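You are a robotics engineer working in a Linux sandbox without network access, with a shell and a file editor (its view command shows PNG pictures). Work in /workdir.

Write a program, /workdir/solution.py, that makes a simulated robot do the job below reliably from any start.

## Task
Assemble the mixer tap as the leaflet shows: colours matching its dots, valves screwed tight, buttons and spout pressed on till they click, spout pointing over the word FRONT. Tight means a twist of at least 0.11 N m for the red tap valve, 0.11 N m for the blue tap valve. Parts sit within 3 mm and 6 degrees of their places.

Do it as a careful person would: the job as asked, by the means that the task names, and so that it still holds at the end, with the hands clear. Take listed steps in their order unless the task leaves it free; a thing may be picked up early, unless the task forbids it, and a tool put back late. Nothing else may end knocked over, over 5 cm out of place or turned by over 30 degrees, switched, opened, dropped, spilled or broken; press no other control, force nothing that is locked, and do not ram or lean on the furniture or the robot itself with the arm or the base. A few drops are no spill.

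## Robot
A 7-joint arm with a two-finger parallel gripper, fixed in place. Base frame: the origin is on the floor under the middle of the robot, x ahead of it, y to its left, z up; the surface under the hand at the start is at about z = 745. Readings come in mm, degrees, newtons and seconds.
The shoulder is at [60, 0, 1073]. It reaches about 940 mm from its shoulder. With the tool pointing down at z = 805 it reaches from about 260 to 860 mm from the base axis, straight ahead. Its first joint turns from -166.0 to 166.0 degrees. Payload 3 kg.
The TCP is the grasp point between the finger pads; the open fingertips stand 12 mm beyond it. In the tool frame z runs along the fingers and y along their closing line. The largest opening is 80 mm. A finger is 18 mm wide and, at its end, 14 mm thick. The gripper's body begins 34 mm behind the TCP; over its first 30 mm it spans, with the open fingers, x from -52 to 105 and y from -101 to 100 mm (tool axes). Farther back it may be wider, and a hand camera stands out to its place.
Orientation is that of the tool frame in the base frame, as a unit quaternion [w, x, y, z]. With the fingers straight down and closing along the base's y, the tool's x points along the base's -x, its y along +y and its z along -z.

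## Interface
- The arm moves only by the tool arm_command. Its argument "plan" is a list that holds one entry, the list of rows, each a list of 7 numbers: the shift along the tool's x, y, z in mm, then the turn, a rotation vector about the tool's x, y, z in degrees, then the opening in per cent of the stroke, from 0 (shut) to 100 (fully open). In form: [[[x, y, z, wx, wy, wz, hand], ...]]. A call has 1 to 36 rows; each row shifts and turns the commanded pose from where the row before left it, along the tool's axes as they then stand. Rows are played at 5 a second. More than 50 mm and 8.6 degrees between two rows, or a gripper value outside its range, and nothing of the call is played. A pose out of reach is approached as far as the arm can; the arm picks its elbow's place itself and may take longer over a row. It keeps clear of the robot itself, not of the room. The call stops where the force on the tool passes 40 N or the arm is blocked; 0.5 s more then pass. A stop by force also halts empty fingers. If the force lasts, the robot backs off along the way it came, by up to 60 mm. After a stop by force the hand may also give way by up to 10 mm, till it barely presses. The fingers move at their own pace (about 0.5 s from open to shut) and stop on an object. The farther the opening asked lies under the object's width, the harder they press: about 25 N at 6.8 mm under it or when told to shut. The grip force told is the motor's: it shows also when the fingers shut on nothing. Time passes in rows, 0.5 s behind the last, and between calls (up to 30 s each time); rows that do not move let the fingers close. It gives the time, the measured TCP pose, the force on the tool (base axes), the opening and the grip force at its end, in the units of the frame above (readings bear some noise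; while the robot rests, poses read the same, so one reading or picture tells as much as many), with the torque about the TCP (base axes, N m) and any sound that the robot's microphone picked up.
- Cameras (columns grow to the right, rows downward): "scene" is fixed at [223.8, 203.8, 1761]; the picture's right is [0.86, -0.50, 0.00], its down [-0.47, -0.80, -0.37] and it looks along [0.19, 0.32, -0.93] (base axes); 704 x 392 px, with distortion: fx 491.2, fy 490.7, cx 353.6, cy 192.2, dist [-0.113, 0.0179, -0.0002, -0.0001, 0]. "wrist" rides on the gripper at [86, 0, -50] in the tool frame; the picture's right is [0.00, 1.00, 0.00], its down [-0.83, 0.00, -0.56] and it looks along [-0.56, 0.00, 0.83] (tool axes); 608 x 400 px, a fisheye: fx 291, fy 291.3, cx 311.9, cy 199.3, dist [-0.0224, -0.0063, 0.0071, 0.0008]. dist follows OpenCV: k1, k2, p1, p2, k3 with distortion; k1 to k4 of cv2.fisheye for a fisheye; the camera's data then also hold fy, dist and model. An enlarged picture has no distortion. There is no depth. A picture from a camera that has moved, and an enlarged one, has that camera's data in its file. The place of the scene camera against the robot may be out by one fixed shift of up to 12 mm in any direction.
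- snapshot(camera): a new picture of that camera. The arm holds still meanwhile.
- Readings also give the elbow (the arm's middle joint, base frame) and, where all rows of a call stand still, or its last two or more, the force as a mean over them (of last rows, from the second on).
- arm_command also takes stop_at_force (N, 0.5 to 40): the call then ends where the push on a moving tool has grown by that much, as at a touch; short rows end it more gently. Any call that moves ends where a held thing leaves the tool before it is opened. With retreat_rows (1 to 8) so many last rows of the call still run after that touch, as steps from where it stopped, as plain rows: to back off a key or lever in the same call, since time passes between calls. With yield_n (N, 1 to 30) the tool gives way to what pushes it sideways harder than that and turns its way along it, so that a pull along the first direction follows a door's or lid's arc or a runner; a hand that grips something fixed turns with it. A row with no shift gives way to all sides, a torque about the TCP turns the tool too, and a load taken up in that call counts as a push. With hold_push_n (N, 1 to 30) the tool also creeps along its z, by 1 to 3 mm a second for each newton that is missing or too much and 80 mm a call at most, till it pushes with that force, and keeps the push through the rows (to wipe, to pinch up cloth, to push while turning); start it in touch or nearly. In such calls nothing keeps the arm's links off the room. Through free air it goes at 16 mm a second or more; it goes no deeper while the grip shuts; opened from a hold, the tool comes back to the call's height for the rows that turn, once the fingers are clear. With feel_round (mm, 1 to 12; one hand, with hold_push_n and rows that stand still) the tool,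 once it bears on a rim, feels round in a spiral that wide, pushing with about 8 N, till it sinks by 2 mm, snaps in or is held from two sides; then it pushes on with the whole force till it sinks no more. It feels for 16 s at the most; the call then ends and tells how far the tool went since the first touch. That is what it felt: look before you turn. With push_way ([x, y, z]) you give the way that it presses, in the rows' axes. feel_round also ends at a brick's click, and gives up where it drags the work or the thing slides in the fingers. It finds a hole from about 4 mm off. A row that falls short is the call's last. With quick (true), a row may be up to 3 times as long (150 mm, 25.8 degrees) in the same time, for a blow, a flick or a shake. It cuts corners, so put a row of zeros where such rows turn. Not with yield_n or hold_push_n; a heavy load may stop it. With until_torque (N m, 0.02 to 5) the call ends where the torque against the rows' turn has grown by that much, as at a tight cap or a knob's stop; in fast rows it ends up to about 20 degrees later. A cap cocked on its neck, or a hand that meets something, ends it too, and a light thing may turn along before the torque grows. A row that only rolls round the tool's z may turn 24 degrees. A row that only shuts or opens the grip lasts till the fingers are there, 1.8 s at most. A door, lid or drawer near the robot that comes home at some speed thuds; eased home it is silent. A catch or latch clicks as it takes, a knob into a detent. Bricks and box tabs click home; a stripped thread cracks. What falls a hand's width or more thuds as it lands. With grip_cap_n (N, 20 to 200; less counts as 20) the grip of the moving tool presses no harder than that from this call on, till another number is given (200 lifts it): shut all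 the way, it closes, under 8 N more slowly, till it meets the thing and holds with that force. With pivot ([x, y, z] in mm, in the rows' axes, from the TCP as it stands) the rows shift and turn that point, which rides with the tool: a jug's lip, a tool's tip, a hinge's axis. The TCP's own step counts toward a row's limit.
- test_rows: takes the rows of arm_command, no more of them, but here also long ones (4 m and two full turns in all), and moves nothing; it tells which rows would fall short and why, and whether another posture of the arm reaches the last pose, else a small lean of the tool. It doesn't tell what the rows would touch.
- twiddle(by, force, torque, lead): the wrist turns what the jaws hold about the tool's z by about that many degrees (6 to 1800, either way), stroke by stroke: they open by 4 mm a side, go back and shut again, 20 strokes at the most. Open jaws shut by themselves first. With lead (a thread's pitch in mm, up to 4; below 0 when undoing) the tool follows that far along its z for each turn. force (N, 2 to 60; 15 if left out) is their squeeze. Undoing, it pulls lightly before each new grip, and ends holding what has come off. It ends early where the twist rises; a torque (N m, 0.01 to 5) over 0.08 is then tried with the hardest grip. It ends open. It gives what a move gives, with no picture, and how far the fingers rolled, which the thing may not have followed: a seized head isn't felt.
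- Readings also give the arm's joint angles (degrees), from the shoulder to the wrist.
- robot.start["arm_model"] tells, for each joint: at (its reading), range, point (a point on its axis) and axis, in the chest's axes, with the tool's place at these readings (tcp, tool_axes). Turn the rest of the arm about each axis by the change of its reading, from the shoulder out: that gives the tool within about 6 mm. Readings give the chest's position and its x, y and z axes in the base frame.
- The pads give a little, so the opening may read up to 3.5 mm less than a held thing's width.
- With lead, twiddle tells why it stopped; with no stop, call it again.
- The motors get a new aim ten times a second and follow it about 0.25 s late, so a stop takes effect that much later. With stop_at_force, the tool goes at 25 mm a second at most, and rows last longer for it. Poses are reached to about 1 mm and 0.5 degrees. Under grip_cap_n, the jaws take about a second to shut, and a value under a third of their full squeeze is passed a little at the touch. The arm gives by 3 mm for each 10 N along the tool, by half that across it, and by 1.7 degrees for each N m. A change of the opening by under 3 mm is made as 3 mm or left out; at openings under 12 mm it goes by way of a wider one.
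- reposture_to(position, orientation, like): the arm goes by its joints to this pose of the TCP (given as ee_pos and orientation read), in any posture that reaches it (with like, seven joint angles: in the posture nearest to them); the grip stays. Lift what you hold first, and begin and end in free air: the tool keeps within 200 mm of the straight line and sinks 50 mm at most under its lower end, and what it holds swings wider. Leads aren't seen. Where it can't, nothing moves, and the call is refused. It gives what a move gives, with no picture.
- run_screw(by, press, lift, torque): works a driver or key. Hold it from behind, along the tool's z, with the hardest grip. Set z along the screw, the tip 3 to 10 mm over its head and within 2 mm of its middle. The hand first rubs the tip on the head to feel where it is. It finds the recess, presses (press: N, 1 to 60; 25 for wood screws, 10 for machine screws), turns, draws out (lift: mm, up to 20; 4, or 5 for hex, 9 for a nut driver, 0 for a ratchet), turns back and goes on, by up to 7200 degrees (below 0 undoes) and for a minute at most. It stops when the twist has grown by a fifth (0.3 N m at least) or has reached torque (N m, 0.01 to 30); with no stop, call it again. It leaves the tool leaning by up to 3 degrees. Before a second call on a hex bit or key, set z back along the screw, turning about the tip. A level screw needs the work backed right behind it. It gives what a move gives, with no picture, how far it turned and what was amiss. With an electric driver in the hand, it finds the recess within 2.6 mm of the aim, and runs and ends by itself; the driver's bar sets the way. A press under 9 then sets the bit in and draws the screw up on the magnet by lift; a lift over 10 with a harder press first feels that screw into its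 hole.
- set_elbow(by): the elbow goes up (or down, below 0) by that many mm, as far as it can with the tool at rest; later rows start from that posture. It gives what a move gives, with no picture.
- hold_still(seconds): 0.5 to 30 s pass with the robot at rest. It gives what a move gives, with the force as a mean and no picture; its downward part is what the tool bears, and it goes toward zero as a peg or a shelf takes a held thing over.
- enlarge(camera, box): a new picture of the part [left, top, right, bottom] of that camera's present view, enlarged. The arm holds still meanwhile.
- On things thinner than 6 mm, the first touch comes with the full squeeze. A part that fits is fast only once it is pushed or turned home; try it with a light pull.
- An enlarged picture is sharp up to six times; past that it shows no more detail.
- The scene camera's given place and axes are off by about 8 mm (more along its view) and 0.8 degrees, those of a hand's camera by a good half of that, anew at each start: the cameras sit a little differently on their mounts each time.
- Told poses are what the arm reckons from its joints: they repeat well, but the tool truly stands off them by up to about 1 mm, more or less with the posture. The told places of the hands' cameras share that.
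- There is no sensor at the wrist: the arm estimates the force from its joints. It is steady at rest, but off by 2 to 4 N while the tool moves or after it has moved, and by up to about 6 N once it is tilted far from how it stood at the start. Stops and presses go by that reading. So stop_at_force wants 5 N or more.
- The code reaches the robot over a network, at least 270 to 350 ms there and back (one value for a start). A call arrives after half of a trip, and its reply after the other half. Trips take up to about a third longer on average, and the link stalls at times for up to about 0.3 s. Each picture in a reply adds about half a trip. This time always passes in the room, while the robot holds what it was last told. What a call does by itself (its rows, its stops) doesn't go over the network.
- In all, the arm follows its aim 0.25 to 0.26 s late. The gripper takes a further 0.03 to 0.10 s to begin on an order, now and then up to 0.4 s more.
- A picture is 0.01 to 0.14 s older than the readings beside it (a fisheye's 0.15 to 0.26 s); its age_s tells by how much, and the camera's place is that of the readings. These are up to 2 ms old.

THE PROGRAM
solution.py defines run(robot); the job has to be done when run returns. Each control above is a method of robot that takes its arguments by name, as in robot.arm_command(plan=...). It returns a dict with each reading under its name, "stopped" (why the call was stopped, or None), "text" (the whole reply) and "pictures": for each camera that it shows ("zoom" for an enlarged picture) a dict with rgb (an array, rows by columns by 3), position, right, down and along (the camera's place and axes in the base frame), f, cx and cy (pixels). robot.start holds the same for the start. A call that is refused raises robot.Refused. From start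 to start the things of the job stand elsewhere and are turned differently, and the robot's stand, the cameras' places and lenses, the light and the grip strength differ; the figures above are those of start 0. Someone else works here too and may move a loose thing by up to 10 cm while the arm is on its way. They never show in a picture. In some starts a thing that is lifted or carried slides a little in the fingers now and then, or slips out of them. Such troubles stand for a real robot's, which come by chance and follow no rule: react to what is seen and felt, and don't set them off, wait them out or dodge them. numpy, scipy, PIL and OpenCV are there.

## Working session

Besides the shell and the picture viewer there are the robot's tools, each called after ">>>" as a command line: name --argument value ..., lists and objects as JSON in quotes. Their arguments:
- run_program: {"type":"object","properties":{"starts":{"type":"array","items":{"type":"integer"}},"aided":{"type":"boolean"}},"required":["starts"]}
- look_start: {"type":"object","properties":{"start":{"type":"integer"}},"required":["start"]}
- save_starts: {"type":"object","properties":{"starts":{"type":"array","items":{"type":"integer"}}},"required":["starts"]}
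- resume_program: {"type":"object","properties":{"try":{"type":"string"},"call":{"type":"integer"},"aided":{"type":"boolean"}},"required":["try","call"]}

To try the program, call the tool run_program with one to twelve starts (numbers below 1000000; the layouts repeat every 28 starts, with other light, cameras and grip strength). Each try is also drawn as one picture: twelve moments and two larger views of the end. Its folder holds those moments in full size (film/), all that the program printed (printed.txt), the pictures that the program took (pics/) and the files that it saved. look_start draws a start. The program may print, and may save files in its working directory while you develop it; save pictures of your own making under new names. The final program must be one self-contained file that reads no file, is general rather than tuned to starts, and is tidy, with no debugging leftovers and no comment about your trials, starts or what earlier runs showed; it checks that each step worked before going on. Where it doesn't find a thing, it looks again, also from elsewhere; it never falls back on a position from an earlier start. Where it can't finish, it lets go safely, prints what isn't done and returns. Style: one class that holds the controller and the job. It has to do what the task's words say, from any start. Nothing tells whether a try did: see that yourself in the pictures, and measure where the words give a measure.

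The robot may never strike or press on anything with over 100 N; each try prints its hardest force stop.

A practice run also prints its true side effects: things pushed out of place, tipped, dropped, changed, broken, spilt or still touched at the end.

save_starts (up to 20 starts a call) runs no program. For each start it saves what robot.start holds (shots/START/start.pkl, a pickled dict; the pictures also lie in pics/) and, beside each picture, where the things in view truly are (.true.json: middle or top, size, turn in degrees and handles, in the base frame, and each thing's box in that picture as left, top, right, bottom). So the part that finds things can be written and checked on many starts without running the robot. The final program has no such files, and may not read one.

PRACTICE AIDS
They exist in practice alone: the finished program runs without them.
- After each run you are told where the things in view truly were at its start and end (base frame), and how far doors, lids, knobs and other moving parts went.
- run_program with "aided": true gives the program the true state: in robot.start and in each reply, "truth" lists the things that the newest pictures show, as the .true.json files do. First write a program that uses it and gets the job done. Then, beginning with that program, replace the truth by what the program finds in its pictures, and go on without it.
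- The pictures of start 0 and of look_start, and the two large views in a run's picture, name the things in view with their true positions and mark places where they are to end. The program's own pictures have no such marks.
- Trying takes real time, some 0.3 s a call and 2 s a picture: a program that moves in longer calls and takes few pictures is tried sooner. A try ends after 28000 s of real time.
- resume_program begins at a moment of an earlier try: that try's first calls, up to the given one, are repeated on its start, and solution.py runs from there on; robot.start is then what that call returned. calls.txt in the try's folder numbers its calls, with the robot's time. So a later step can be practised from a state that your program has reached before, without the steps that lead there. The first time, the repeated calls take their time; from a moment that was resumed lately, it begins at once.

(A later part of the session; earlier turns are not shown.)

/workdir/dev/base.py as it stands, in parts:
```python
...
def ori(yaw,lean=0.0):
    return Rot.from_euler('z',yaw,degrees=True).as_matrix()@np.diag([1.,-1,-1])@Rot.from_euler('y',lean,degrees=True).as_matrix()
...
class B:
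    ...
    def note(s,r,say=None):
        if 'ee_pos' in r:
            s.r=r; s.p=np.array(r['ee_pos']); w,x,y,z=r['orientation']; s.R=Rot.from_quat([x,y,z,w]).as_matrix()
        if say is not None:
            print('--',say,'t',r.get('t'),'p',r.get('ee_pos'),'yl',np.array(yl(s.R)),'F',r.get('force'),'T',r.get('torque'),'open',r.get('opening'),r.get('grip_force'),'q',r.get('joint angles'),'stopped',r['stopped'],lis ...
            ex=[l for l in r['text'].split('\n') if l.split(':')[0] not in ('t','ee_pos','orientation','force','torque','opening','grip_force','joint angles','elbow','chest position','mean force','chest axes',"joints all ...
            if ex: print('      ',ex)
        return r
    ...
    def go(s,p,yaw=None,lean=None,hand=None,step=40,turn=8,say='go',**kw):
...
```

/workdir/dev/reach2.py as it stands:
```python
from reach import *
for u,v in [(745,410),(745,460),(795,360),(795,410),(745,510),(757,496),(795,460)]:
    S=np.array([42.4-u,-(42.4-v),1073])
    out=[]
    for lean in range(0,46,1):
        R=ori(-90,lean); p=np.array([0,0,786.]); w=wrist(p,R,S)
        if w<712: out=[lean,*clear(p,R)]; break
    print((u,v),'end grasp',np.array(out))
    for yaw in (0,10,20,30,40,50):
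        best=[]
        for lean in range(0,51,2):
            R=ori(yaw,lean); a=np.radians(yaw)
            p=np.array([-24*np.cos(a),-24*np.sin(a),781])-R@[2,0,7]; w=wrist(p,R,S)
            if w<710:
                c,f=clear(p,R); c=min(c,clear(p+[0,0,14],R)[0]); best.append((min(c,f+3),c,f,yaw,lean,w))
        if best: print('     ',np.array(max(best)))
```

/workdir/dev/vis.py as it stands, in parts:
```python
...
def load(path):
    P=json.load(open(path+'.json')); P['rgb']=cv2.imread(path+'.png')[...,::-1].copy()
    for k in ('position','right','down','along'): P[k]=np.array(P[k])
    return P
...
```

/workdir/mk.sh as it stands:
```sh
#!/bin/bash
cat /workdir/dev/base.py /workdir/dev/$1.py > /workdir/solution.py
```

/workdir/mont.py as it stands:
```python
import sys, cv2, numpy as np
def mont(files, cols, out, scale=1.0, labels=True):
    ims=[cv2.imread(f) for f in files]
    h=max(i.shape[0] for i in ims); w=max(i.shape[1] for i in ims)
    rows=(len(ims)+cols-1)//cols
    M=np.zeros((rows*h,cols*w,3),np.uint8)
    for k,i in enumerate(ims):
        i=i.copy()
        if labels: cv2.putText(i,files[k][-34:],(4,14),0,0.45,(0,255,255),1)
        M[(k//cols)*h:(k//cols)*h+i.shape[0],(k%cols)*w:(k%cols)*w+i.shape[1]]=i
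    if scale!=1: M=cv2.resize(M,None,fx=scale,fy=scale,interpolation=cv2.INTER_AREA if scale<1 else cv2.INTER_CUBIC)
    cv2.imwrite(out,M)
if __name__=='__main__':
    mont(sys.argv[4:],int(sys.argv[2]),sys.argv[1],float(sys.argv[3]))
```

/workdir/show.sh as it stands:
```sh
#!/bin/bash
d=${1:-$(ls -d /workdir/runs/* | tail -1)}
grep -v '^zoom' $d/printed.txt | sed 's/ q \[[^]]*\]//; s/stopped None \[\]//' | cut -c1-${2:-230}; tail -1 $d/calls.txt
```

>>> resume_program --try "014_start12" --call 180 --aided true

```text
start 12: the program ran to its end; ended at 356 s after 54 calls; force stops 0; side effects: none; picture: runs/015_start12/film.png
truly, at the start (base frame, mm): tap shroud middle [357.0, 586.0, 784.0], turned -44.0 degrees; cross handle middle [820.0, 99.0, 781.0], turned -45.0 degrees; tap shroud middle [299.0, 642.0, 784.0], turned -44.0 degrees; cross handle middle [887.0, 166.0, 781.0], turned -45.0 degrees; red tap valve middle [312.0, 539.0, 788.0], turned -44.0 degrees; red index button middle [341.0, 685.0, 778.0], turned -44.0 degrees; blue tap valve middle [254.0, 595.0, 788.0], turned -44.0 degrees; blue index button middle [399.0, 629.0, 778.0], turned -44.0 degrees; tap spout middle [795.0, 208.0, 819.0], turned -45.0 degrees; valve holder middle [325.0, 610.0, 758.0], turned -44.0 degrees; tap body middle [608.0, 332.0, 780.0], turned -45.0 degrees
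truly, at the end (base frame, mm): tap shroud middle [545.0, 397.0, 820.0], turned -44.0 degrees; cross handle middle [545.0, 396.0, 842.0], turned -136.0 degrees; tap shroud middle [299.0, 642.0, 784.0], turned -44.0 degrees; cross handle middle [886.0, 164.0, 781.0], turned -46.0 degrees; red index button middle [544.0, 396.0, 858.0], turned -44.0 degrees; blue tap valve middle [254.0, 595.0, 788.0], turned -44.0 degrees; blue index button middle [399.0, 629.0, 778.0], turned -44.0 degrees; tap spout middle [561.0, 285.0, 862.0], turned -45.0 degrees; tap body middle [608.0, 332.0, 780.0], turned -45.0 degrees; mixer tap leaflet middle [753.0, 561.0, 878.0], turned -47.0 degrees; spout holder middle [830.0, 172.0, 781.0], turned -46.0 degrees
.6, 106.8, -17.5, 47.4, -182.8] stopped None []
   TRUTH [('tap spout', [561.0, 285.0, 862.0], -45.0, 0, [795.0, 928.0]), ('spout holder', [830.0, 172.0, 781.0], -46.0, 0, [745.0, 818.0])]
-- step t 340.3 p [605.2, 330.1, 903.3] yl [45.03  0.26] F [-13.5, -13.4, 16.3] T [0.13, 0.28, 0.09] open 21.6 35.4 q [6.9, 29.7, 26.5, 106.8, -17.5, 47.4, -182.8] stopped None []
   TRUTH [('tap spout', [561.0, 285.0, 862.0], -45.0, 0, [795.0, 928.0]), ('spout holder', [830.0, 172.0, 781.0], -46.0, 0, [745.0, 818.0])]
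-- step t 342.4 p [605.2, 330.1, 903.3] yl [45.03  0.21] F [-14.7, -14.1, 20.2] T [0.09, 0.33, 0.04] open 21.6 34.7 q [6.9, 29.8, 26.5, 106.7, -17.6, 47.4, -182.7] stopped None []
   TRUTH [('tap spout', [561.0, 285.0, 862.0], -45.0, 0, [795.0, 928.0]), ('spout holder', [830.0, 172.0, 781.0], -46.0, 0, [745.0, 818.0])]
-- step t 344.5 p [605.2, 330.1, 903.3] yl [45.18  0.11] F [-15.3, -14.5, 22.1] T [0.04, 0.32, 0.03] open 21.6 34.9 q [6.9, 29.8, 26.5, 106.7, -17.6, 47.4, -182.7] stopped None []
   TRUTH [('tap spout', [561.0, 285.0, 862.0], -45.0, 0, [795.0, 928.0]), ('spout holder', [830.0, 172.0, 781.0], -46.0, 0, [745.0, 818.0])]
-- step t 346.6 p [605.2, 330.1, 903.3] yl [45.18  0.21] F [-16.4, -15.3, 26.0] T [0.07, 0.43, 0.02] open 21.6 34.7 q [6.9, 29.8, 26.5, 106.7, -17.7, 47.4, -182.6] stopped None []
   TRUTH [('tap spout', [561.0, 285.0, 862.0], -45.0, 0, [795.0, 928.0]), ('spout holder', [830.0, 172.0, 781.0], -46.0, 0, [745.0, 818.0])]
-- step t 348.6 p [605.4, 330.2, 903.1] yl [45.18  0.17] F [-16.7, -15.3, 27.5] T [0.06, 0.4, 0.04] open 21.6 35.2 q [7.0, 29.8, 26.5, 106.7, -17.8, 47.4, -182.6] stopped None []
   TRUTH [('tap spout', [562.0, 286.0, 862.0], -45.0, 0, [795.0, 928.0]), ('spout holder', [830.0, 172.0, 781.0], -46.0, 0, [745.0, 818.0])]
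zoom [376, 174, 416, 213] 9.99 times
-- still t 352.2 p [605.3, 330.2, 903.0] yl [45.18  0.17] F [0.0, -1.8, 0.1] T [0.16, 0.23, 0.06] open 47.6 0.1 q [6.8, 29.6, 26.6, 107.0, -17.7, 47.3, -182.6] stopped None []
   TRUTH [('tap spout', [561.0, 285.0, 862.0], -45.0, 0, [795.0, 928.0]), ('spout holder', [830.0, 172.0, 781.0], -46.0, 0, [745.0, 818.0])]
-- step t 354.1 p [608.0, 332.7, 989.9] yl [45.18  0.17] F [0.3, -2.1, -0.5] T [0.0, 0.29, 0.09] open 47.6 0.2 q [4.7, 23.0, 29.7, 103.1, -13.5, 57.1, -185.2] stopped None []
   TRUTH [('tap spout', [561.0, 285.0, 862.0], -45.0, 0, [795.0, 928.0]), ('spout holder', [830.0, 172.0, 781.0], -46.0, 0, [745.0, 818.0])]
zoom [376, 174, 416, 213] 9.99 times
```

```bash
cd /workdir; ./show.sh | sed "s/, ('spout holder.*//"; d=$(ls -d runs/* | tail -1); python3 mont.py pics/m1.png 3 .8 $d/pics/*zoom.png $d/pics/*wrist.png
```

```text
-- step t 303.6 p [567.4, 291.8, 913.6] yl [-135.08   -0.57] F [-4.9, -5.9, 17.8] T [0.09, 0.34, 0.32] open 21.4 34.8 
   TRUTH [('tap spout', [562.0, 285.0, 862.0], -45.0, 0, [795.0, 929.0])
-- step t 305.9 p [567.6, 292.4, 913.1] yl [-135.08   -0.32] F [-5.7, -7.3, 20.8] T [0.09, 0.56, 0.18] open 21.4 35.5 
       ['heard: snap']
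   TRUTH [('tap spout', [561.0, 285.0, 862.0], -45.0, 0, [795.0, 928.0])
-- step t 308.6 p [567.6, 292.5, 913.1] yl [-135.08   -0.42] F [-2.0, -4.9, 9.1] T [0.24, 0.21, 0.06] open 21.4 34.9 
-- still t 310.6 p [567.6, 292.4, 913.2] yl [-135.08   -0.42] F [1.5, -1.2, 0.9] T [0.11, 0.42, 0.11] open 48.3 0.0 
   TRUTH [('tap spout', [561.0, 285.0, 862.0], -45.0, 0, [795.0, 928.0])
-- step t 312.5 p [567.4, 293.5, 1008.4] yl [-134.97    0.09] F [0.0, -1.0, -1.1] T [0.09, 0.17, -0.02] open 48.3 0.0 
   TRUTH [('tap spout', [561.0, 285.0, 862.0], -45.0, 0, [795.0, 928.0])
-- go t 319.4 p [593.8, 318.9, 1010.3] yl [44.92 -0.11] F [-2.2, -2.0, -0.1] T [0.29, -0.01, 0.03] open 48.3 0.0 
-- go t 322.2 p [605.1, 330.0, 950.3] yl [44.67  0.15] F [-0.9, -1.6, -0.9] T [0.06, 0.26, 0.0] open 48.3 0.0 
   fine err [-0.58  0.02  0.2 ] [ 0.02  0.26 -0.18]
-- still t 327.7 p [605.1, 330.0, 903.3] yl [45.03  0.26] F [0.6, -1.7, 0.0] T [0.19, 0.14, -0.01] open 21.6 35.5 
   TRUTH [('tap spout', [561.0, 285.0, 862.0], -45.0, 0, [795.0, 928.0])
-- step t 329.9 p [605.1, 330.0, 903.3] yl [45.03  0.26] F [-9.1, -10.5, 2.8] T [0.28, 0.16, 0.07] open 21.6 34.7 
   TRUTH [('tap spout', [561.0, 285.0, 862.0], -45.0, 0, [795.0, 928.0])
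-- step t 332.0 p [605.1, 330.0, 903.3] yl [45.03  0.26] F [-9.6, -10.9, 4.7] T [0.22, 0.18, 0.03] open 21.6 35.4 
   TRUTH [('tap spout', [561.0, 285.0, 862.0], -45.0, 0, [795.0, 928.0])
-- step t 334.1 p [605.1, 330.0, 903.3] yl [45.03  0.26] F [-10.9, -11.8, 8.6] T [0.21, 0.22, 0.15] open 21.6 34.8 
   TRUTH [('tap spout', [561.0, 285.0, 862.0], -45.0, 0, [795.0, 928.0])
-- step t 336.1 p [605.2, 330.0, 903.3] yl [45.03  0.26] F [-12.0, -12.6, 12.4] T [0.24, 0.31, 0.12] open 21.6 34.6 
   TRUTH [('tap spout', [561.0, 285.0, 862.0], -45.0, 0, [795.0, 928.0])
-- step t 338.2 p [605.2, 330.0, 903.3] yl [45.03  0.26] F [-12.7, -13.0, 14.4] T [0.17, 0.3, -0.03] open 21.6 34.7 
   TRUTH [('tap spout', [561.0, 285.0, 862.0], -45.0, 0, [795.0, 928.0])
-- step t 340.3 p [605.2, 330.1, 903.3] yl [45.03  0.26] F [-13.5, -13.4, 16.3] T [0.13, 0.28, 0.09] open 21.6 35.4 
   TRUTH [('tap spout', [561.0, 285.0, 862.0], -45.0, 0, [795.0, 928.0])
-- step t 342.4 p [605.2, 330.1, 903.3] yl [45.03  0.21] F [-14.7, -14.1, 20.2] T [0.09, 0.33, 0.04] open 21.6 34.7 
   TRUTH [('tap spout', [561.0, 285.0, 862.0], -45.0, 0, [795.0, 928.0])
-- step t 344.5 p [605.2, 330.1, 903.3] yl [45.18  0.11] F [-15.3, -14.5, 22.1] T [0.04, 0.32, 0.03] open 21.6 34.9 
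   TRUTH [('tap spout', [561.0, 285.0, 862.0], -45.0, 0, [795.0, 928.0])
-- step t 346.6 p [605.2, 330.1, 903.3] yl [45.18  0.21] F [-16.4, -15.3, 26.0] T [0.07, 0.43, 0.02] open 21.6 34.7 
   TRUTH [('tap spout', [561.0, 285.0, 862.0], -45.0, 0, [795.0, 928.0])
-- step t 348.6 p [605.4, 330.2, 903.1] yl [45.18  0.17] F [-16.7, -15.3, 27.5] T [0.06, 0.4, 0.04] open 21.6 35.2 
   TRUTH [('tap spout', [562.0, 286.0, 862.0], -45.0, 0, [795.0, 928.0])
-- still t 352.2 p [605.3, 330.2, 903.0] yl [45.18  0.17] F [0.0, -1.8, 0.1] T [0.16, 0.23, 0.06] open 47.6 0.1 
   TRUTH [('tap spout', [561.0, 285.0, 862.0], -45.0, 0, [795.0, 928.0])
-- step t 354.1 p [608.0, 332.7, 989.9] yl [45.18  0.17] F [0.3, -2.1, -0.5] T [0.0, 0.29, 0.09] open 47.6 0.2 
   TRUTH [('tap spout', [561.0, 285.0, 862.0], -45.0, 0, [795.0, 928.0])
234 355.3 s enlarge
```

View /workdir/pics/m1.png

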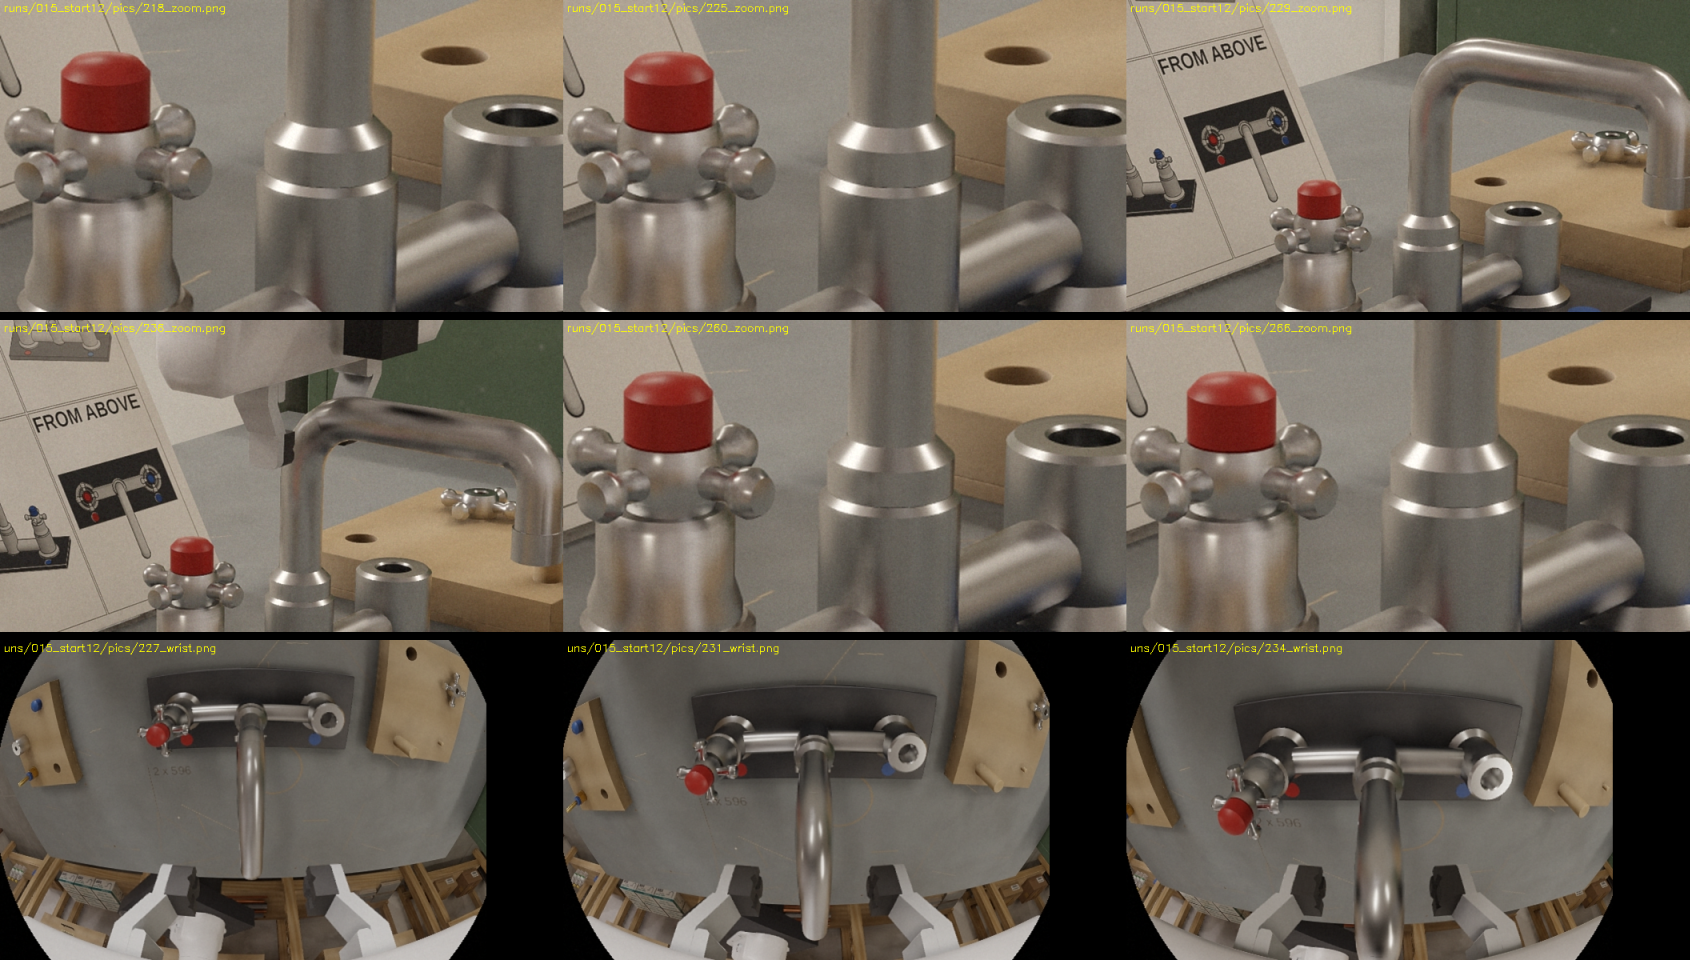

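```bash
cd /workdir; cat dev/reach.py; python3 - <<'EOF'
import json,glob,numpy as np,pickle
for s in range(28):
    T={}
    L=[]
    for f in glob.glob(f'shots/{s}/pics/*.true.json'):
        for t in json.load(open(f))['things']:
            if not any(t['name']==q['name'] and np.allclose(t['centre'],q['centre'],atol=3) for q in L): L.append(t)
    d=lambda t:int(np.hypot(t['centre'][0]-60,t['centre'][1]))
    g=lambda n:sorted(d(t) for t in L if n in t['name'])
    b=[t for t in L if t['name']=='tap body']; h=[t for t in L if t['name']=='spout holder']
    print(s,'handles',g('cross'),'spout',g('tap spout'),'valves',g('tap valve'),'shr',g('shroud'),'but',g('button'),'body',b[0]['centre'][:2] if b else None,'hold yaw',h[0]['yaw'] if h else None)
EOF
```

```text
import numpy as np
from scipy.spatial.transform import Rotation as Rot
np.set_printoptions(precision=1,suppress=True,linewidth=170)
def ori(yaw,lean=0.0,roll=0.0):
    return Rot.from_euler('z',yaw,degrees=True).as_matrix()@np.diag([1.,-1,-1])@Rot.from_euler('XY',[roll,lean],degrees=True).as_matrix()
BOX=np.array([[-21,21,-102,102,-112,-34],[-53,-30,-17,17,-88,-48],[72,106,-13,13,-75,-36],[-42,42,-42,42,-200,-108],[-22,22,-95,0,-150,-113],[-8,8,90,108,-135,-80]],float)
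def spout():
    P=[(30.5,z) for z in np.arange(771,836,5)]+[(30.5-35+35*np.cos(a),836+35*np.sin(a)) for a in np.linspace(0,np.pi/2,12)]+[(u,871) for u in np.arange(-80,-4,5)]+[(-80.5-25*np.sin(a),846+25*np.cos(a)) for a in np.linspace(0,np.pi/2,8)]+[(-105.5,z) for z in np.arange(771,846,5)]
    P=np.array(P); return np.c_[P[:,0],95+0*P[:,0],P[:,1]]   # x=u, y=-v
SP=spout()
def clear(p,R):
    q=(SP-p)@R
    d=np.maximum(np.maximum(BOX[:,None,0::2]-q,q-BOX[:,None,1::2]),0)
    c=np.linalg.norm(d,axis=2).min()-11
    cs=np.array([[b[i],b[2+j],b[4+k]] for b in BOX for i in(0,1) for j in (0,1) for k in (0,1)])
    return c,(cs@R.T+p)[:,2].min()-771
def wrist(p,R,S):
    F=p-207*R[:,2]-S; a=F@R[:,2]; return np.hypot(a,np.sqrt(F@F-a*a)-88)
if __name__=='__main__':
  for u,v in [(745,460),(795,360),(795,410),(745,510),(757,496),(795,460)]:
    S=np.array([42.4-u,-(42.4-v),1073]); p=np.array([0,0,786.])
    for rolls in ([0],[-5,5],[-10,10],[-15,15]):
        best=[]
        for yaw in range(-180,180,5):
            for lean in range(-45,46,2):
                for roll in rolls:
                    R=ori(yaw,lean,roll); w=wrist(p,R,S)
                    if w<712:
                        c,f=clear(p,R); best.append((min(c,f+3),c,f,yaw,lean,roll,w))
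        best.sort(reverse=True); print((u,v),rolls,np.array(best[0]))
0 handles [685, 770] spout [703] valves [677, 722] shr [733, 775] but [785, 825] body [502.0, 438.0] hold yaw -45.0
1 handles [737, 815] spout [735] valves [663, 697] shr [724, 755] but [781, 810] body [537.0, 403.0] hold yaw -41.0
2 handles [710, 793] spout [719] valves [661, 708] shr [717, 760] but [770, 810] body None hold yaw None
3 handles [753, 837] spout [766] valves [695, 734] shr [754, 790] but [808, 843] body None hold yaw None
4 handles [685, 770] spout [703] valves [677, 723] shr [733, 776] but [785, 826] body None hold yaw None
5 handles [730, 817] spout [750] valves [710, 743] shr [772, 802] but [829, 857] body None hold yaw None
6 handles [778, 860] spout [785] valves [678, 702] shr [742, 763] but [800, 820] body None hold yaw None
7 handles [710, 793] spout [719] valves [666, 694] shr [729, 754] but [787, 811] body [537.0, 403.0] hold yaw None
8 handles [663, 751] spout [688] valves [705, 746] shr [763, 801] but [818, 853] body None hold yaw None
9 handles [737, 817] spout [740] valves [641, 680] shr [700, 736] but [755, 789] body [573.0, 368.0] hold yaw -45.0
10 handles [753, 837] spout [766] valves [702, 736] shr [764, 795] but [819, 849] body [573.0, 438.0] hold yaw None
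11 handles [712, 797] spout [727] valves [687, 728] shr [745, 783] but [800, 835] body [502.0, 438.0] hold yaw None
12 handles [766, 843] spout [763] valves [595, 625] shr [656, 685] but [714, 740] body [608.0, 332.0] hold yaw None
13 handles [763, 846] spout [772] valves [635, 670] shr [695, 727] but [752, 781] body [573.0, 368.0] hold yaw None
14 handles [766, 843] spout [763] valves [597, 626] shr [660, 686] but [717, 742] body [608.0, 332.0] hold yaw None
15 handles [788, 867] spout [788] valves [656, 675] shr [720, 737] but [780, 796] body None hold yaw None
16 handles [737, 817] spout [740] valves [638, 675] shr [699, 733] but [755, 786] body [573.0, 368.0] hold yaw -45.0
17 handles [710, 793] spout [719] valves [657, 700] shr [714, 753] but [768, 805] body [537.0, 403.0] hold yaw -45.0
18 handles [737, 817] spout [740] valves [647, 680] shr [709, 738] but [766, 793] body None hold yaw None
19 handles [737, 817] spout [740] valves [627, 655] shr [690, 715] but [748, 771] body None hold yaw None
20 handles [685, 770] spout [703] valves [712, 724] shr [777, 788] but [837, 847] body None hold yaw None
21 handles [753, 837] spout [766] valves [701, 741] shr [760, 797] but [815, 849] body None hold yaw None
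22 handles [778, 860] spout [785] valves [665, 695] shr [728, 754] but [786, 809] body None hold yaw None
23 handles [766, 843] spout [763] valves [606, 633] shr [669, 693] but [727, 750] body None hold yaw None
24 handles [753, 837] spout [766] valves [697, 727] shr [759, 786] but [817, 842] body None hold yaw None
25 handles [737, 817] spout [740] valves [634, 682] shr [690, 733] but [742, 783] body [573.0, 368.0] hold yaw None
26 handles [685, 770] spout [703] valves [665, 710] shr [721, 763] but [774, 813] body None hold yaw None
27 handles [663, 751] spout [688] valves [703, 750] shr [758, 802] but [811, 851] body [467.0, 474.0] hold yaw None
```

```bash
cd /workdir/dev; time python3 reach.py; python3 reach2.py
```

```text
(745, 460) [0] [ 24.4  25.5  21.4  40.   37.    0.  709.1]
(745, 460) [-5, 5] [ 26.8  26.8  38.  -60.    5.    5.  711.4]
(745, 460) [-10, 10] [ 32.8  32.8  30.4 -80.   -1.   10.  711.6]
(745, 460) [-15, 15] [ 24.1  39.   21.1 -65.   -1.   15.  710.8]
(795, 360) [0] [ 28.6  28.6  26.4  45.   33.    0.  704.9]
(795, 360) [-5, 5] [ 26.8  26.8  38.  -60.    5.    5.  710.3]
(795, 360) [-10, 10] [ 33.4  34.4  30.4 -60.    1.   10.  711.4]
(795, 360) [-15, 15] [ 24.1  39.   21.1 -65.   -1.   15.  704.8]
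(795, 410) [0] [ 20.9  20.9  18.9  35.   39.    0.  710.9]
(795, 410) [-5, 5] [ 22.5  22.5  19.9  40.   37.   -5.  709.2]
(795, 410) [-10, 10] [ 23.4  23.4  26.2 -60.   11.   10.  708.5]
(795, 410) [-15, 15] [ 24.1  29.5  21.1 -90.    1.   15.  710.9]
(745, 510) [0] [ 12.7  12.7  11.5  25.   45.    0.  710.2]
(745, 510) [-5, 5] [ 14.1  14.1  12.5  30.   43.   -5.  710.4]
(745, 510) [-10, 10] [ 20.   20.   25.3 -60.   13.   10.  711.2]
(745, 510) [-15, 15] [ 21.4  21.4  18.7 -85.    7.   15.  711.2]
(757, 496) [0] [ 12.7  12.7  11.5  25.   45.    0.  710.4]
(757, 496) [-5, 5] [ 14.1  14.1  12.5  30.   43.   -5.  710.6]
(757, 496) [-10, 10] [ 17.2  17.2  20.  100.  -15.  -10.  710.3]
(757, 496) [-15, 15] [ 20.9  21.5  17.9 -75.    9.   15.  711.9]
(795, 460) [0] [  6.1   6.1  11.5  20.   45.    0.  710.7]
(795, 460) [-5, 5] [  8.8   8.8  10.   25.   45.   -5.  710.6]
(795, 460) [-10, 10] [  9.6   9.6   7.7  30.   43.  -10.  710.6]
(795, 460) [-15, 15] [ 14.8  14.8  14.1 110.  -17.  -15.  712. ]
(745, 410) end grasp [ 0. 31. 49.]
      [-11.  -11.   51.    0.    0.  686.5]
      [ -2.8  -2.8   3.2  10.   50.  607.5]
      [ 10.7  10.7   8.6  20.   46.  626. ]
      [ 20.9  20.9  19.5  30.   38.  650.4]
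      [ 28.8  28.8  27.5  40.   32.  674.2]
      [ 37.1  37.1  35.3  50.   26.  695.7]
(745, 460) end grasp [14.  11.7 42.9]
      [-11.  -11.   50.2   0.    2.  705.4]
      [ -2.8  -2.8   3.2  10.   50.  635.3]
      [ 10.7  10.7   8.6  20.   46.  655.5]
      [ 20.9  20.9  19.5  30.   38.  680.6]
      [ 28.8  28.8  27.5  40.   32.  704.6]
(795, 360) end grasp [20.   6.6 39.8]
      [-11.  -11.   51.    0.    0.  709.3]
      [ -2.8  -2.8   3.2  10.   50.  624.4]
      [ 10.7  10.7   8.6  20.   46.  640.5]
      [ 20.9  20.9  19.5  30.   38.  664. ]
      [ 28.8  28.8  27.5  40.   32.  687.7]
      [ 37.1  37.1  35.3  50.   26.  710. ]
(795, 410) end grasp []
      [-11.  -11.   47.4   0.    8.  706.4]
      [ -2.8  -2.8   3.2  10.   50.  648. ]
      [ 10.7  10.7   8.6  20.   46.  665.9]
      [ 20.9  20.9  19.5  30.   38.  690.3]
(745, 510) end grasp [ 36.  -11.   22.7]
      [-11.  -11.   45.3   0.   12.  706.3]
      [ -2.8  -2.8   3.2  10.   50.  665.7]
      [ 10.7  10.7   8.6  20.   46.  687.2]
(757, 496) end grasp [ 43. -11.  14.]
      [-11.  -11.   45.3   0.   12.  707.9]
      [ -2.8  -2.8   3.2  10.   50.  665.9]
      [ 10.7  10.7   8.6  20.   46.  686.9]
      [  8.9  22.    5.9  30.   48.  710. ]
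(795, 460) end grasp []
      [-11.  -11.   41.9   0.   18.  705.5]
      [ -2.8  -2.8   3.2  10.   50.  674.3]
      [ 10.7  10.7   8.6  20.   46.  693.8]
real	0m5.015s
user	0m5.114s
sys	0m0.064s
```

```bash
cd /workdir; python3 - <<'EOF'
import pickle,numpy as np
from scipy.spatial.transform import Rotation as Rot
np.set_printoptions(precision=2,suppress=True,linewidth=200)
for s in range(28):
    r=pickle.load(open(f'shots/{s}/start.pkl','rb'))
    p=np.array(r['ee_pos']); w,x,y,z=r['orientation']; R=Rot.from_quat([x,y,z,w]).as_matrix()
    P=r['pictures']['wrist']; S=r['pictures']['scene']
    print(s,p,'az %.0f'%np.degrees(np.arctan2(p[1],p[0]-60)),R.T@(np.array(P['position'])-p),R.T@np.array(P['along']),P['f'],P['cx'],P['cy'],P['rgb'].shape[:2],np.array(P['dist']),'scene',np.array(S['position']).round(),r['chest position'])
print(P.keys()); print(r['arm_model'])
EOF
python3 mont.py pics/m1.png 5 .6 shots/{0..24}/pics/*wrist.png
```

```text
0 [ 397.5  394.2 1035.3] az 49 [ 86.2   -0.43 -50.57] [-0.56  0.    0.83] 291.0 311.9 199.3 (400, 608) [-0.02 -0.01  0.01  0.  ] scene [ 224.  204. 1761.] [0.1, 0.0, 1073.1]
1 [ 444.2  319.2 1030.9] az 40 [ 86.7  -0.3 -50.4] [-0.56 -0.    0.83] 291.0 311.9 199.3 (400, 608) [-0.02 -0.01  0.01  0.  ] scene [-135.  735. 1544.] [-0.1, -0.0, 1072.9]
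2 [  68.   535.2 1059.6] az 89 [ 85.9   0.6 -50.6] [-0.56  0.    0.83] 291.0 311.9 199.3 (400, 608) [-0.02 -0.01  0.01  0.  ] scene [ 345.  262. 1793.] [-0.0, 0.0, 1072.9]
3 [ 134.3  486.6 1092. ] az 81 [ 85.9  -0.3 -50.4] [-0.56  0.    0.83] 291.0 311.9 199.3 (400, 608) [-0.02 -0.01  0.01  0.  ] scene [ 201.  226. 1770.] [-0.0, 0.2, 1073.0]
4 [ 196.4  369.2 1093.7] az 70 [ 85.6  -0.2 -50.9] [-0.56  0.    0.83] 291.0 311.9 199.3 (400, 608) [-0.02 -0.01  0.01  0.  ] scene [ 702. -251. 1396.] [-0.0, 0.1, 1073.0]
5 [ 200.3  320.9 1069.3] az 66 [ 85.8   -0.47 -50.8 ] [-0.56  0.    0.83] 291.0 311.9 199.3 (400, 608) [-0.02 -0.01  0.01  0.  ] scene [-352.  668. 1887.] [0.0, 0.0, 1073.0]
6 [ -46.6  407.2 1026.3] az 105 [ 86.8   -0.2  -50.13] [-0.56  0.    0.83] 291.0 311.9 199.3 (400, 608) [-0.02 -0.01  0.01  0.  ] scene [ 284.   85. 1835.] [0.0, 0.0, 1072.8]
7 [ 354.5  433.4 1057.8] az 56 [ 86.8   0.  -50.5] [-0.56  0.    0.83] 291.0 311.9 199.3 (400, 608) [-0.02 -0.01  0.01  0.  ] scene [ 571. -344. 1404.] [0.0, -0.0, 1072.9]
8 [ -38.   400.7 1041.3] az 104 [ 86.    0.7 -50.7] [-0.56 -0.    0.83] 291.0 311.9 199.3 (400, 608) [-0.02 -0.01  0.01  0.  ] scene [ 235.  278. 1838.] [-0.0, 0.0, 1072.9]
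9 [ 433.5  276.4 1011.9] az 37 [ 86.4  -0.2 -50.4] [-0.56  0.    0.83] 291.0 311.9 199.3 (400, 608) [-0.02 -0.01  0.01  0.  ] scene [ 405.  165. 1796.] [-0.0, -0.1, 1073.1]
10 [ 478.4  229.3 1104.7] az 29 [ 86.   -0.6 -50.6] [-0.56 -0.    0.83] 291.0 311.9 199.3 (400, 608) [-0.02 -0.01  0.01  0.  ] scene [ 259.  319. 1779.] [-0.1, -0.2, 1073.0]
11 [ 409.7  254.2 1081.3] az 36 [ 86.4  -0.7 -50.7] [-0.56  0.    0.83] 291.0 311.9 199.3 (400, 608) [-0.02 -0.01  0.01  0.  ] scene [ 318.  213. 1812.] [0.0, 0.1, 1073.1]
12 [ 344.1  441.4 1053.6] az 57 [ 86.6   -0.25 -50.5 ] [-0.56  0.    0.83] 291.0 311.9 199.3 (400, 608) [-0.02 -0.01  0.01  0.  ] scene [-336.  492. 1129.] [0.1, 0.2, 1072.9]
13 [ 326.7  317.6 1109.5] az 50 [ 85.8   0.1 -50.6] [-0.56  0.    0.83] 291.0 311.9 199.3 (400, 608) [-0.02 -0.01  0.01  0.  ] scene [-636.  680. 1300.] [-0.0, 0.1, 1073.0]
14 [ 397.8  223.9 1107.1] az 34 [ 86.6   0.1 -50.6] [-0.56  0.    0.83] 291.0 311.9 199.3 (400, 608) [-0.02 -0.01  0.01  0.  ] scene [ 395.  162. 1792.] [0.1, -0.1, 1073.0]
15 [ 384.3  374.2 1077.9] az 49 [ 86.5   0.2 -50.4] [-0.56  0.    0.83] 291.0 311.9 199.3 (400, 608) [-0.02 -0.01  0.01  0.  ] scene [ 428.   15. 1865.] [-0.0, -0.0, 1073.1]
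16 [ 501.5  186.2 1094.1] az 23 [ 86.    0.4 -50.6] [-0.56  0.    0.83] 291.0 311.9 199.3 (400, 608) [-0.02 -0.01  0.01  0.  ] scene [ 195.  354. 1787.] [0.2, 0.1, 1073.1]
17 [ 505.7  191.  1049.5] az 23 [ 86.4   0.  -50.5] [-0.56  0.    0.83] 291.0 311.9 199.3 (400, 608) [-0.02 -0.01  0.01  0.  ] scene [ 220.  302. 1792.] [0.1, 0.1, 1073.0]
18 [ 112.   547.6 1055. ] az 85 [ 86.5  -0.5 -50.6] [-0.56 -0.    0.83] 291.0 311.9 199.3 (400, 608) [-0.02 -0.01  0.01  0.  ] scene [ 291.  267. 1801.] [0.0, -0.1, 1072.9]
19 [ 206.4  358.2 1035.9] az 68 [ 86.3   0.4 -50.6] [-0.56  0.    0.83] 291.0 311.9 199.3 (400, 608) [-0.02 -0.01  0.01  0.  ] scene [ 881. -392. 1159.] [-0.1, 0.1, 1072.9]
20 [-122.8  423.2 1064. ] az 113 [ 86.6   -0.57 -50.8 ] [-0.56 -0.    0.83] 291.0 311.9 199.3 (400, 608) [-0.02 -0.01  0.01  0.  ] scene [ 212.  277. 1860.] [0.0, 0.2, 1072.9]
21 [ 363.9   91.7 1096.9] az 17 [ 86.5   0.5 -50.5] [-0.56  0.    0.83] 291.0 311.9 199.3 (400, 608) [-0.02 -0.01  0.01  0.  ] scene [-248.  730. 1392.] [-0.3, -0.0, 1073.0]
22 [ 407.2  149.5 1113.1] az 23 [ 86.7  -0.3 -50.7] [-0.56 -0.    0.83] 291.0 311.9 199.3 (400, 608) [-0.02 -0.01  0.01  0.  ] scene [ 252.  234. 1778.] [-0.1, 0.0, 1073.0]
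23 [ 138.   393.2 1101.6] az 79 [ 86.5  -0.2 -50.5] [-0.56 -0.    0.83] 291.0 311.9 199.3 (400, 608) [-0.02 -0.01  0.01  0.  ] scene [ 343.   63. 1760.] [-0.0, 0.0, 1073.1]
24 [ 417.9  134.6 1071.2] az 21 [ 85.5    0.14 -50.5 ] [-0.56 -0.    0.83] 291.0 311.9 199.3 (400, 608) [-0.02 -0.01  0.01  0.  ] scene [ 174.  363. 1775.] [0.1, 0.1, 1072.9]
25 [ 388.3  222.3 1053.4] az 34 [ 85.7  -0.3 -50.4] [-0.56 -0.    0.83] 291.0 311.9 199.3 (400, 608) [-0.02 -0.01  0.01  0.  ] scene [ 304.  160. 1777.] [-0.1, -0.1, 1072.9]
26 [ -63.9  443.1 1035.9] az 106 [ 85.8    0.57 -50.6 ] [-0.56 -0.    0.83] 291.0 311.9 199.3 (400, 608) [-0.02 -0.01  0.01  0.  ] scene [ 111.  319. 1790.] [0.1, -0.1, 1073.0]
27 [ 195.5  357.6 1045.2] az 69 [ 86.2    0.13 -50.4 ] [-0.56  0.    0.83] 291.0 311.9 199.3 (400, 608) [-0.02 -0.01  0.01  0.  ] scene [ 210.  260. 1771.] [-0.1, 0.1, 1073.0]
dict_keys(['position', 'right', 'down', 'along', 'f', 'cx', 'cy', 'fy', 'dist', 'model', 'age_s', 'rgb'])
{'at': [67.79, -27.55, 1.46, 150.43, 0.81, 57.1, 68.7], 'range': [[-164.0, 164.0], [-99.0, 99.0], [-164.0, 164.0], [6.0, 174.0], [-164.0, 164.0], [-33.0, 179.0], [-209.0, 119.0]], 'point': [[60.0, 0.0, 0.0], [60.0, 0.0, 0.0], [4.8, -135.3, 280.2], [30.4, -66.8, 318.3], [163.1, 275.7, 179.1], [163.1, 275.7, 179.1], [195.1, 357.7, 72.1]], 'axis': [[0.0, 0.0, 1.0], [-0.9258, 0.378, 0.0], [-0.1748, -0.4282, 0.8866], [-0.9341, 0.3569, -0.0118], [0.3057, 0.7822, -0.5429], [-0.9314, 0.364, 0.0], [0.0001, 0.0002, -1.0]], 'slides': [False, False, False, False, False, False, False], 'tcp': [195.1, 357.7, -27.9], 'tool_axes': [[-1.0, 0.0009, -0.0001], [0.0009, 1.0, 0.0002], [0.0001, 0.0002, -1.0]]}
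```

View /workdir/pics/m1.png

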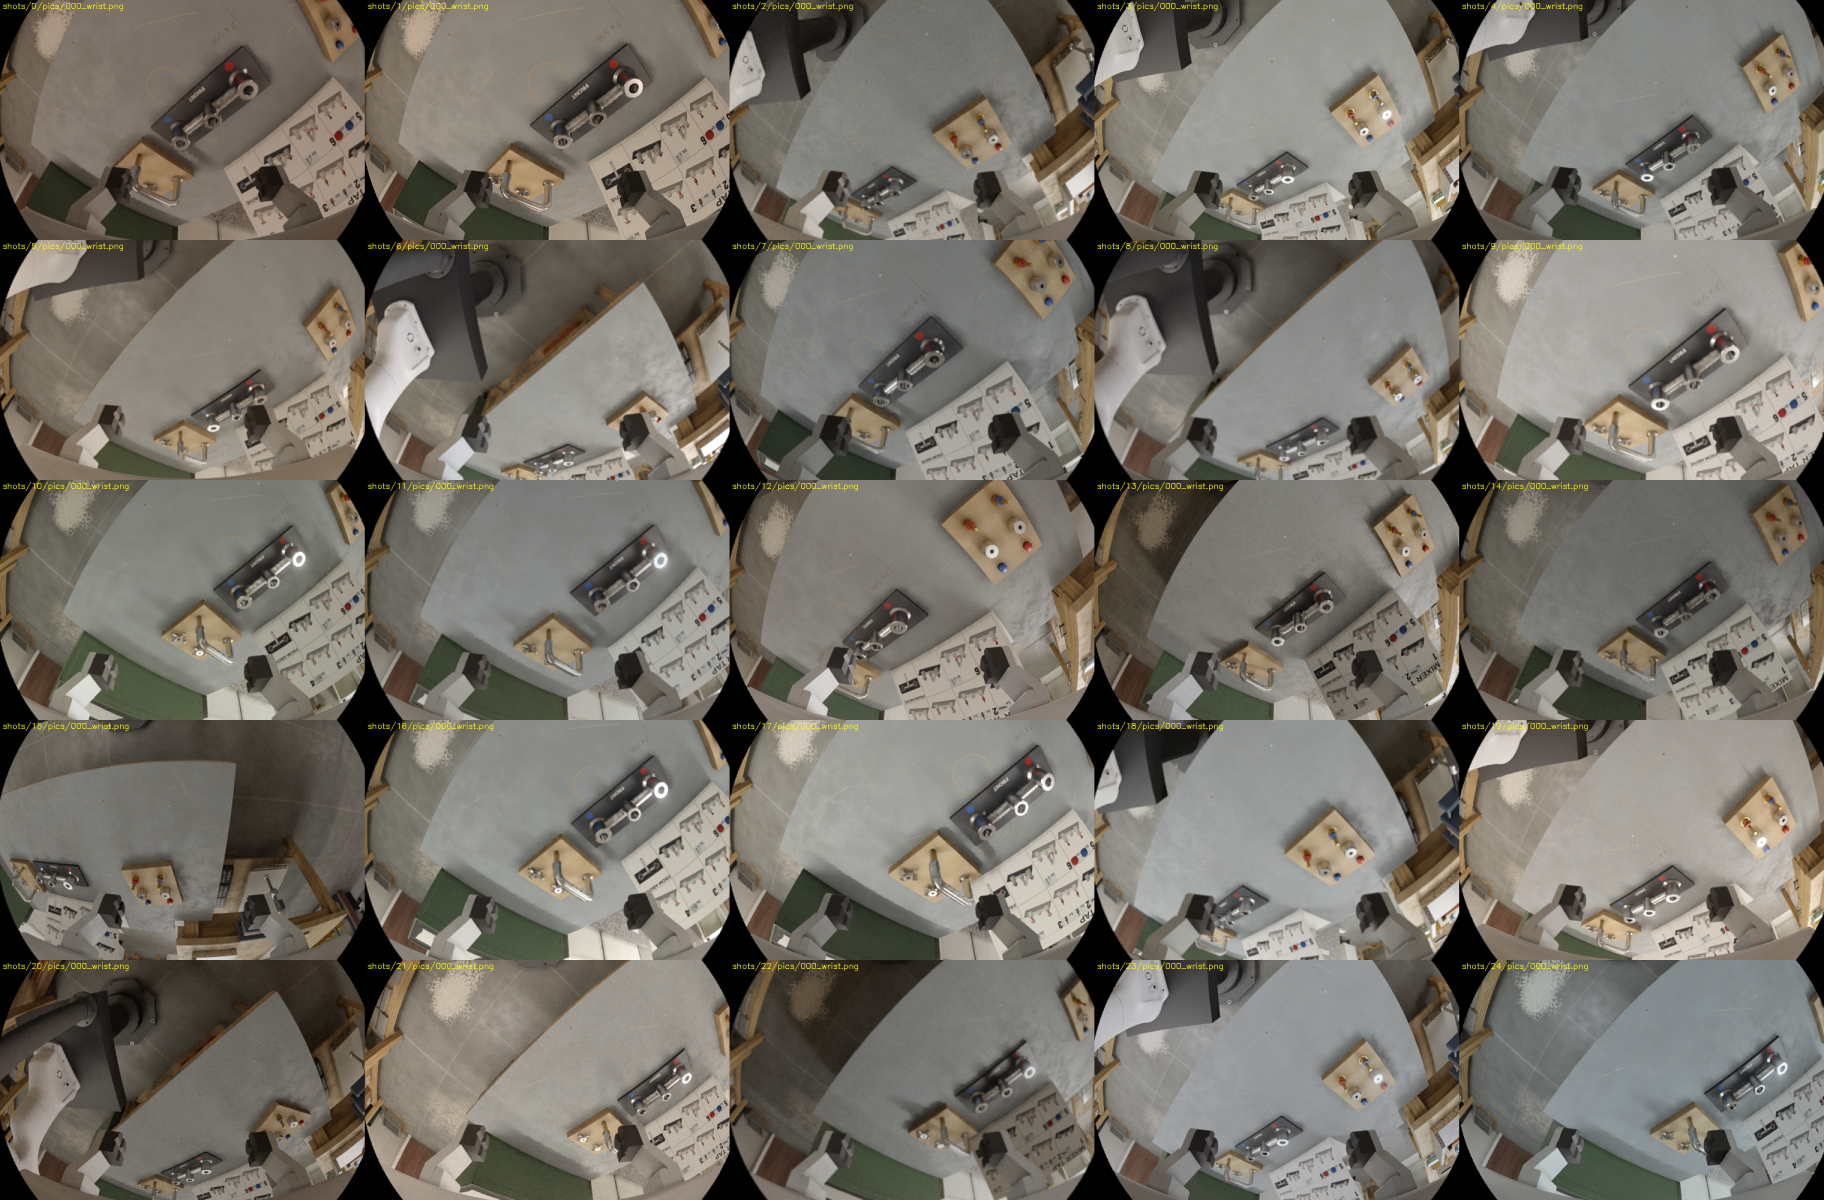

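```bash
cd /workdir; cat runs/015_start12/pics/227_wrist.json; echo; python3 - <<'EOF'
import json,numpy as np
np.set_printoptions(precision=2,suppress=True,linewidth=200)
def chk(f,p):
    P=json.load(open(f)); r,d,a=(np.array(P[k]) for k in('right','down','along'))
    th=np.radians(34); x=-np.sin(th)*a-np.cos(th)*d; z=np.cos(th)*a-np.sin(th)*d
    R=np.array([x,r,z]).T; print(R.T@(np.array(P['position'])-p),z)
D='runs/015_start12/pics/'
chk(D+'227_wrist.json',[593.8, 318.9, 1010.3]);chk(D+'231_wrist.json',[605.1, 330.0, 950.3]);chk(D+'234_wrist.json',[605.1, 330.0, 903.3])
D='runs/012_start12/pics/'
chk(D+'116_zoom.json',[338.6, 685.9, 896.3]);chk(D+'121_zoom.json',[340.0, 685.5, 786.2]);chk(D+'124_zoom.json',[339.8, 684.6, 897.1]);chk(D+'132_zoom.json',[544.1, 396.6, 872.4]);chk(D+'150_zoom.json',[800.0, 214.3, 871.4])
EOF
cat runs/012_start12/pics/121_zoom.json
```

```text
{"position": [654.8, 379.4, 1060.8], "right": [0.704, -0.7102, -0.0006], "down": [-0.5867, -0.582, 0.5631], "along": [-0.4002, -0.3961, -0.8265], "f": 291.0, "cx": 311.9, "cy": 199.3, "fy": 291.3, "dist": [-0.0224, -0.0063, 0.0071, 0.0008], "model": "fisheye", "age_s": 0.172}
[ 85.68  -0.05 -50.91] [-0. -0. -1.]
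[ 85.3   -0.04 -50.76] [-0.  0. -1.]
[ 85.74  -0.92 -50.72] [ 0.  0. -1.]
[ 85.86  -0.45 -51.63] [ 0.    0.01 -1.  ]
[ 86.7    0.23 -50.98] [-0.  0. -1.]
[ 86.     0.36 -50.98] [-0.  0. -1.]
[ 86.38   0.12 -50.74] [ 0.01  0.   -1.  ]
[ 86.54   0.22 -50.94] [ 0.    0.01 -1.  ]
{"position": [278.3, 624.6, 837.2], "right": [-0.7032, 0.711, 0.0027], "down": [0.5906, 0.582, 0.559], "along": [0.3958, 0.3947, -0.8292], "f": 794.5, "cx": 303.4, "cy": -15.8, "age_s": 0.174}
```

```bash
cd /workdir; cat > dev/e12.py <<'EOF'
def run(robot):
    s=B(robot)
    ey=np.array([1,1,0])/2**.5; Z=np.array([0,0,1.])
    c=np.array([543.8,396.1,808]); log=[]
    s.go([500,350,1000],405,0)
    R=ori(45); p=c+70*Z
    r=s.note(robot.reposture_to(position=list(p),orientation=[float(v) for v in np.roll(Rot.from_matrix(R).as_quat(),1)],like=s.r['joint angles']),'rep')
    rng=np.random.default_rng(0)
    for k in range(30):
        q=c+70*Z+rng.normal(size=3)*(0.5 if k%3 else 6) if k else p
        t0=time.time()
        r=robot.arm_command(plan=[[[*map(float,R.T@(q-p)),0,0,0,100]]]); p=q
        z=robot.enlarge(camera='wrist',box=[242,90,382,230])['pictures']['zoom']
        r2=robot.hold_still(seconds=.5)
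        log.append((p,r['ee_pos'],r['orientation'],r2['ee_pos'],r2['orientation'],z,r['force'],r2['force']))
    pickle.dump(log,open('log.pkl','wb'))
EOF
./mk.sh e12
```

```text
(no output)
```

>>> run_program --starts '[12]' --aided true

```text
start 12: the program ran to its end; ended at 93 s after 92 calls; force stops 0; side effects: none; picture: runs/016_start12/film.png
truly, at the start (base frame, mm): tap shroud middle [357.0, 586.0, 784.0], turned -44.0 degrees; cross handle middle [820.0, 99.0, 781.0], turned -45.0 degrees; tap shroud middle [299.0, 642.0, 784.0], turned -44.0 degrees; cross handle middle [887.0, 166.0, 781.0], turned -45.0 degrees; red tap valve middle [312.0, 539.0, 788.0], turned -44.0 degrees; red index button middle [341.0, 685.0, 778.0], turned -44.0 degrees; blue tap valve middle [254.0, 595.0, 788.0], turned -44.0 degrees; blue index button middle [399.0, 629.0, 778.0], turned -44.0 degrees; tap spout middle [795.0, 208.0, 819.0], turned -45.0 degrees; valve holder middle [325.0, 610.0, 758.0], turned -44.0 degrees; tap body middle [608.0, 332.0, 780.0], turned -45.0 degrees
truly, at the end (base frame, mm): tap shroud middle [357.0, 586.0, 784.0], turned -44.0 degrees; cross handle middle [820.0, 99.0, 781.0], turned -45.0 degrees; tap shroud middle [299.0, 642.0, 784.0], turned -44.0 degrees; cross handle middle [887.0, 166.0, 781.0], turned -45.0 degrees; red tap valve middle [312.0, 539.0, 788.0], turned -44.0 degrees; red index button middle [341.0, 685.0, 778.0], turned -44.0 degrees; blue tap valve middle [254.0, 595.0, 788.0], turned -44.0 degrees; blue index button middle [399.0, 629.0, 778.0], turned -44.0 degrees; tap spout middle [795.0, 208.0, 819.0], turned -45.0 degrees; tap body middle [608.0, 332.0, 780.0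], turned -45.0 degrees; mixer tap leaflet middle [753.0, 561.0, 878.0], turned -47.0 degrees; valve holder middle [325.0, 610.0, 758.0], turned -44.0 degrees; spout holder middle [831.0, 173.0, 781.0], turned -45.0 degrees
-- go t 6.6 p [499.7, 350.1, 1001.9] yl [45.28  0.17] F [-0.4, -0.7, -0.1] T [0.12, 0.3, 0.08] open 80.0 0.2 q [40.4, 6.7, -1.9, 120.8, 0.0, 52.3, -186.8] stopped None []
-- rep t 8.2 p [543.9, 396.4, 877.9] yl [45.28 -0.34] F [-0.2, -2.4, 0.1] T [0.12, 0.06, 0.07] open 80.0 0.0 q [27.8, 28.3, 12.3, 110.1, -8.9, 42.8, -180.1] stopped None []
```

```bash
cd /workdir; ./show.sh; d=$(ls -d runs/* | tail -1); ls $d; python3 mont.py pics/m1.png 2 .8 $(ls $d/pics/*zoom.png | head -2)
```

```text
-- go t 6.6 p [499.7, 350.1, 1001.9] yl [45.28  0.17] F [-0.4, -0.7, -0.1] T [0.12, 0.3, 0.08] open 80.0 0.2 
-- rep t 8.2 p [543.9, 396.4, 877.9] yl [45.28 -0.34] F [-0.2, -2.4, 0.1] T [0.12, 0.06, 0.07] open 80.0 0.0 
92 93.1 s hold_still
calls.txt
film
film.png
log.pkl
pics
printed.txt
solution.py
```

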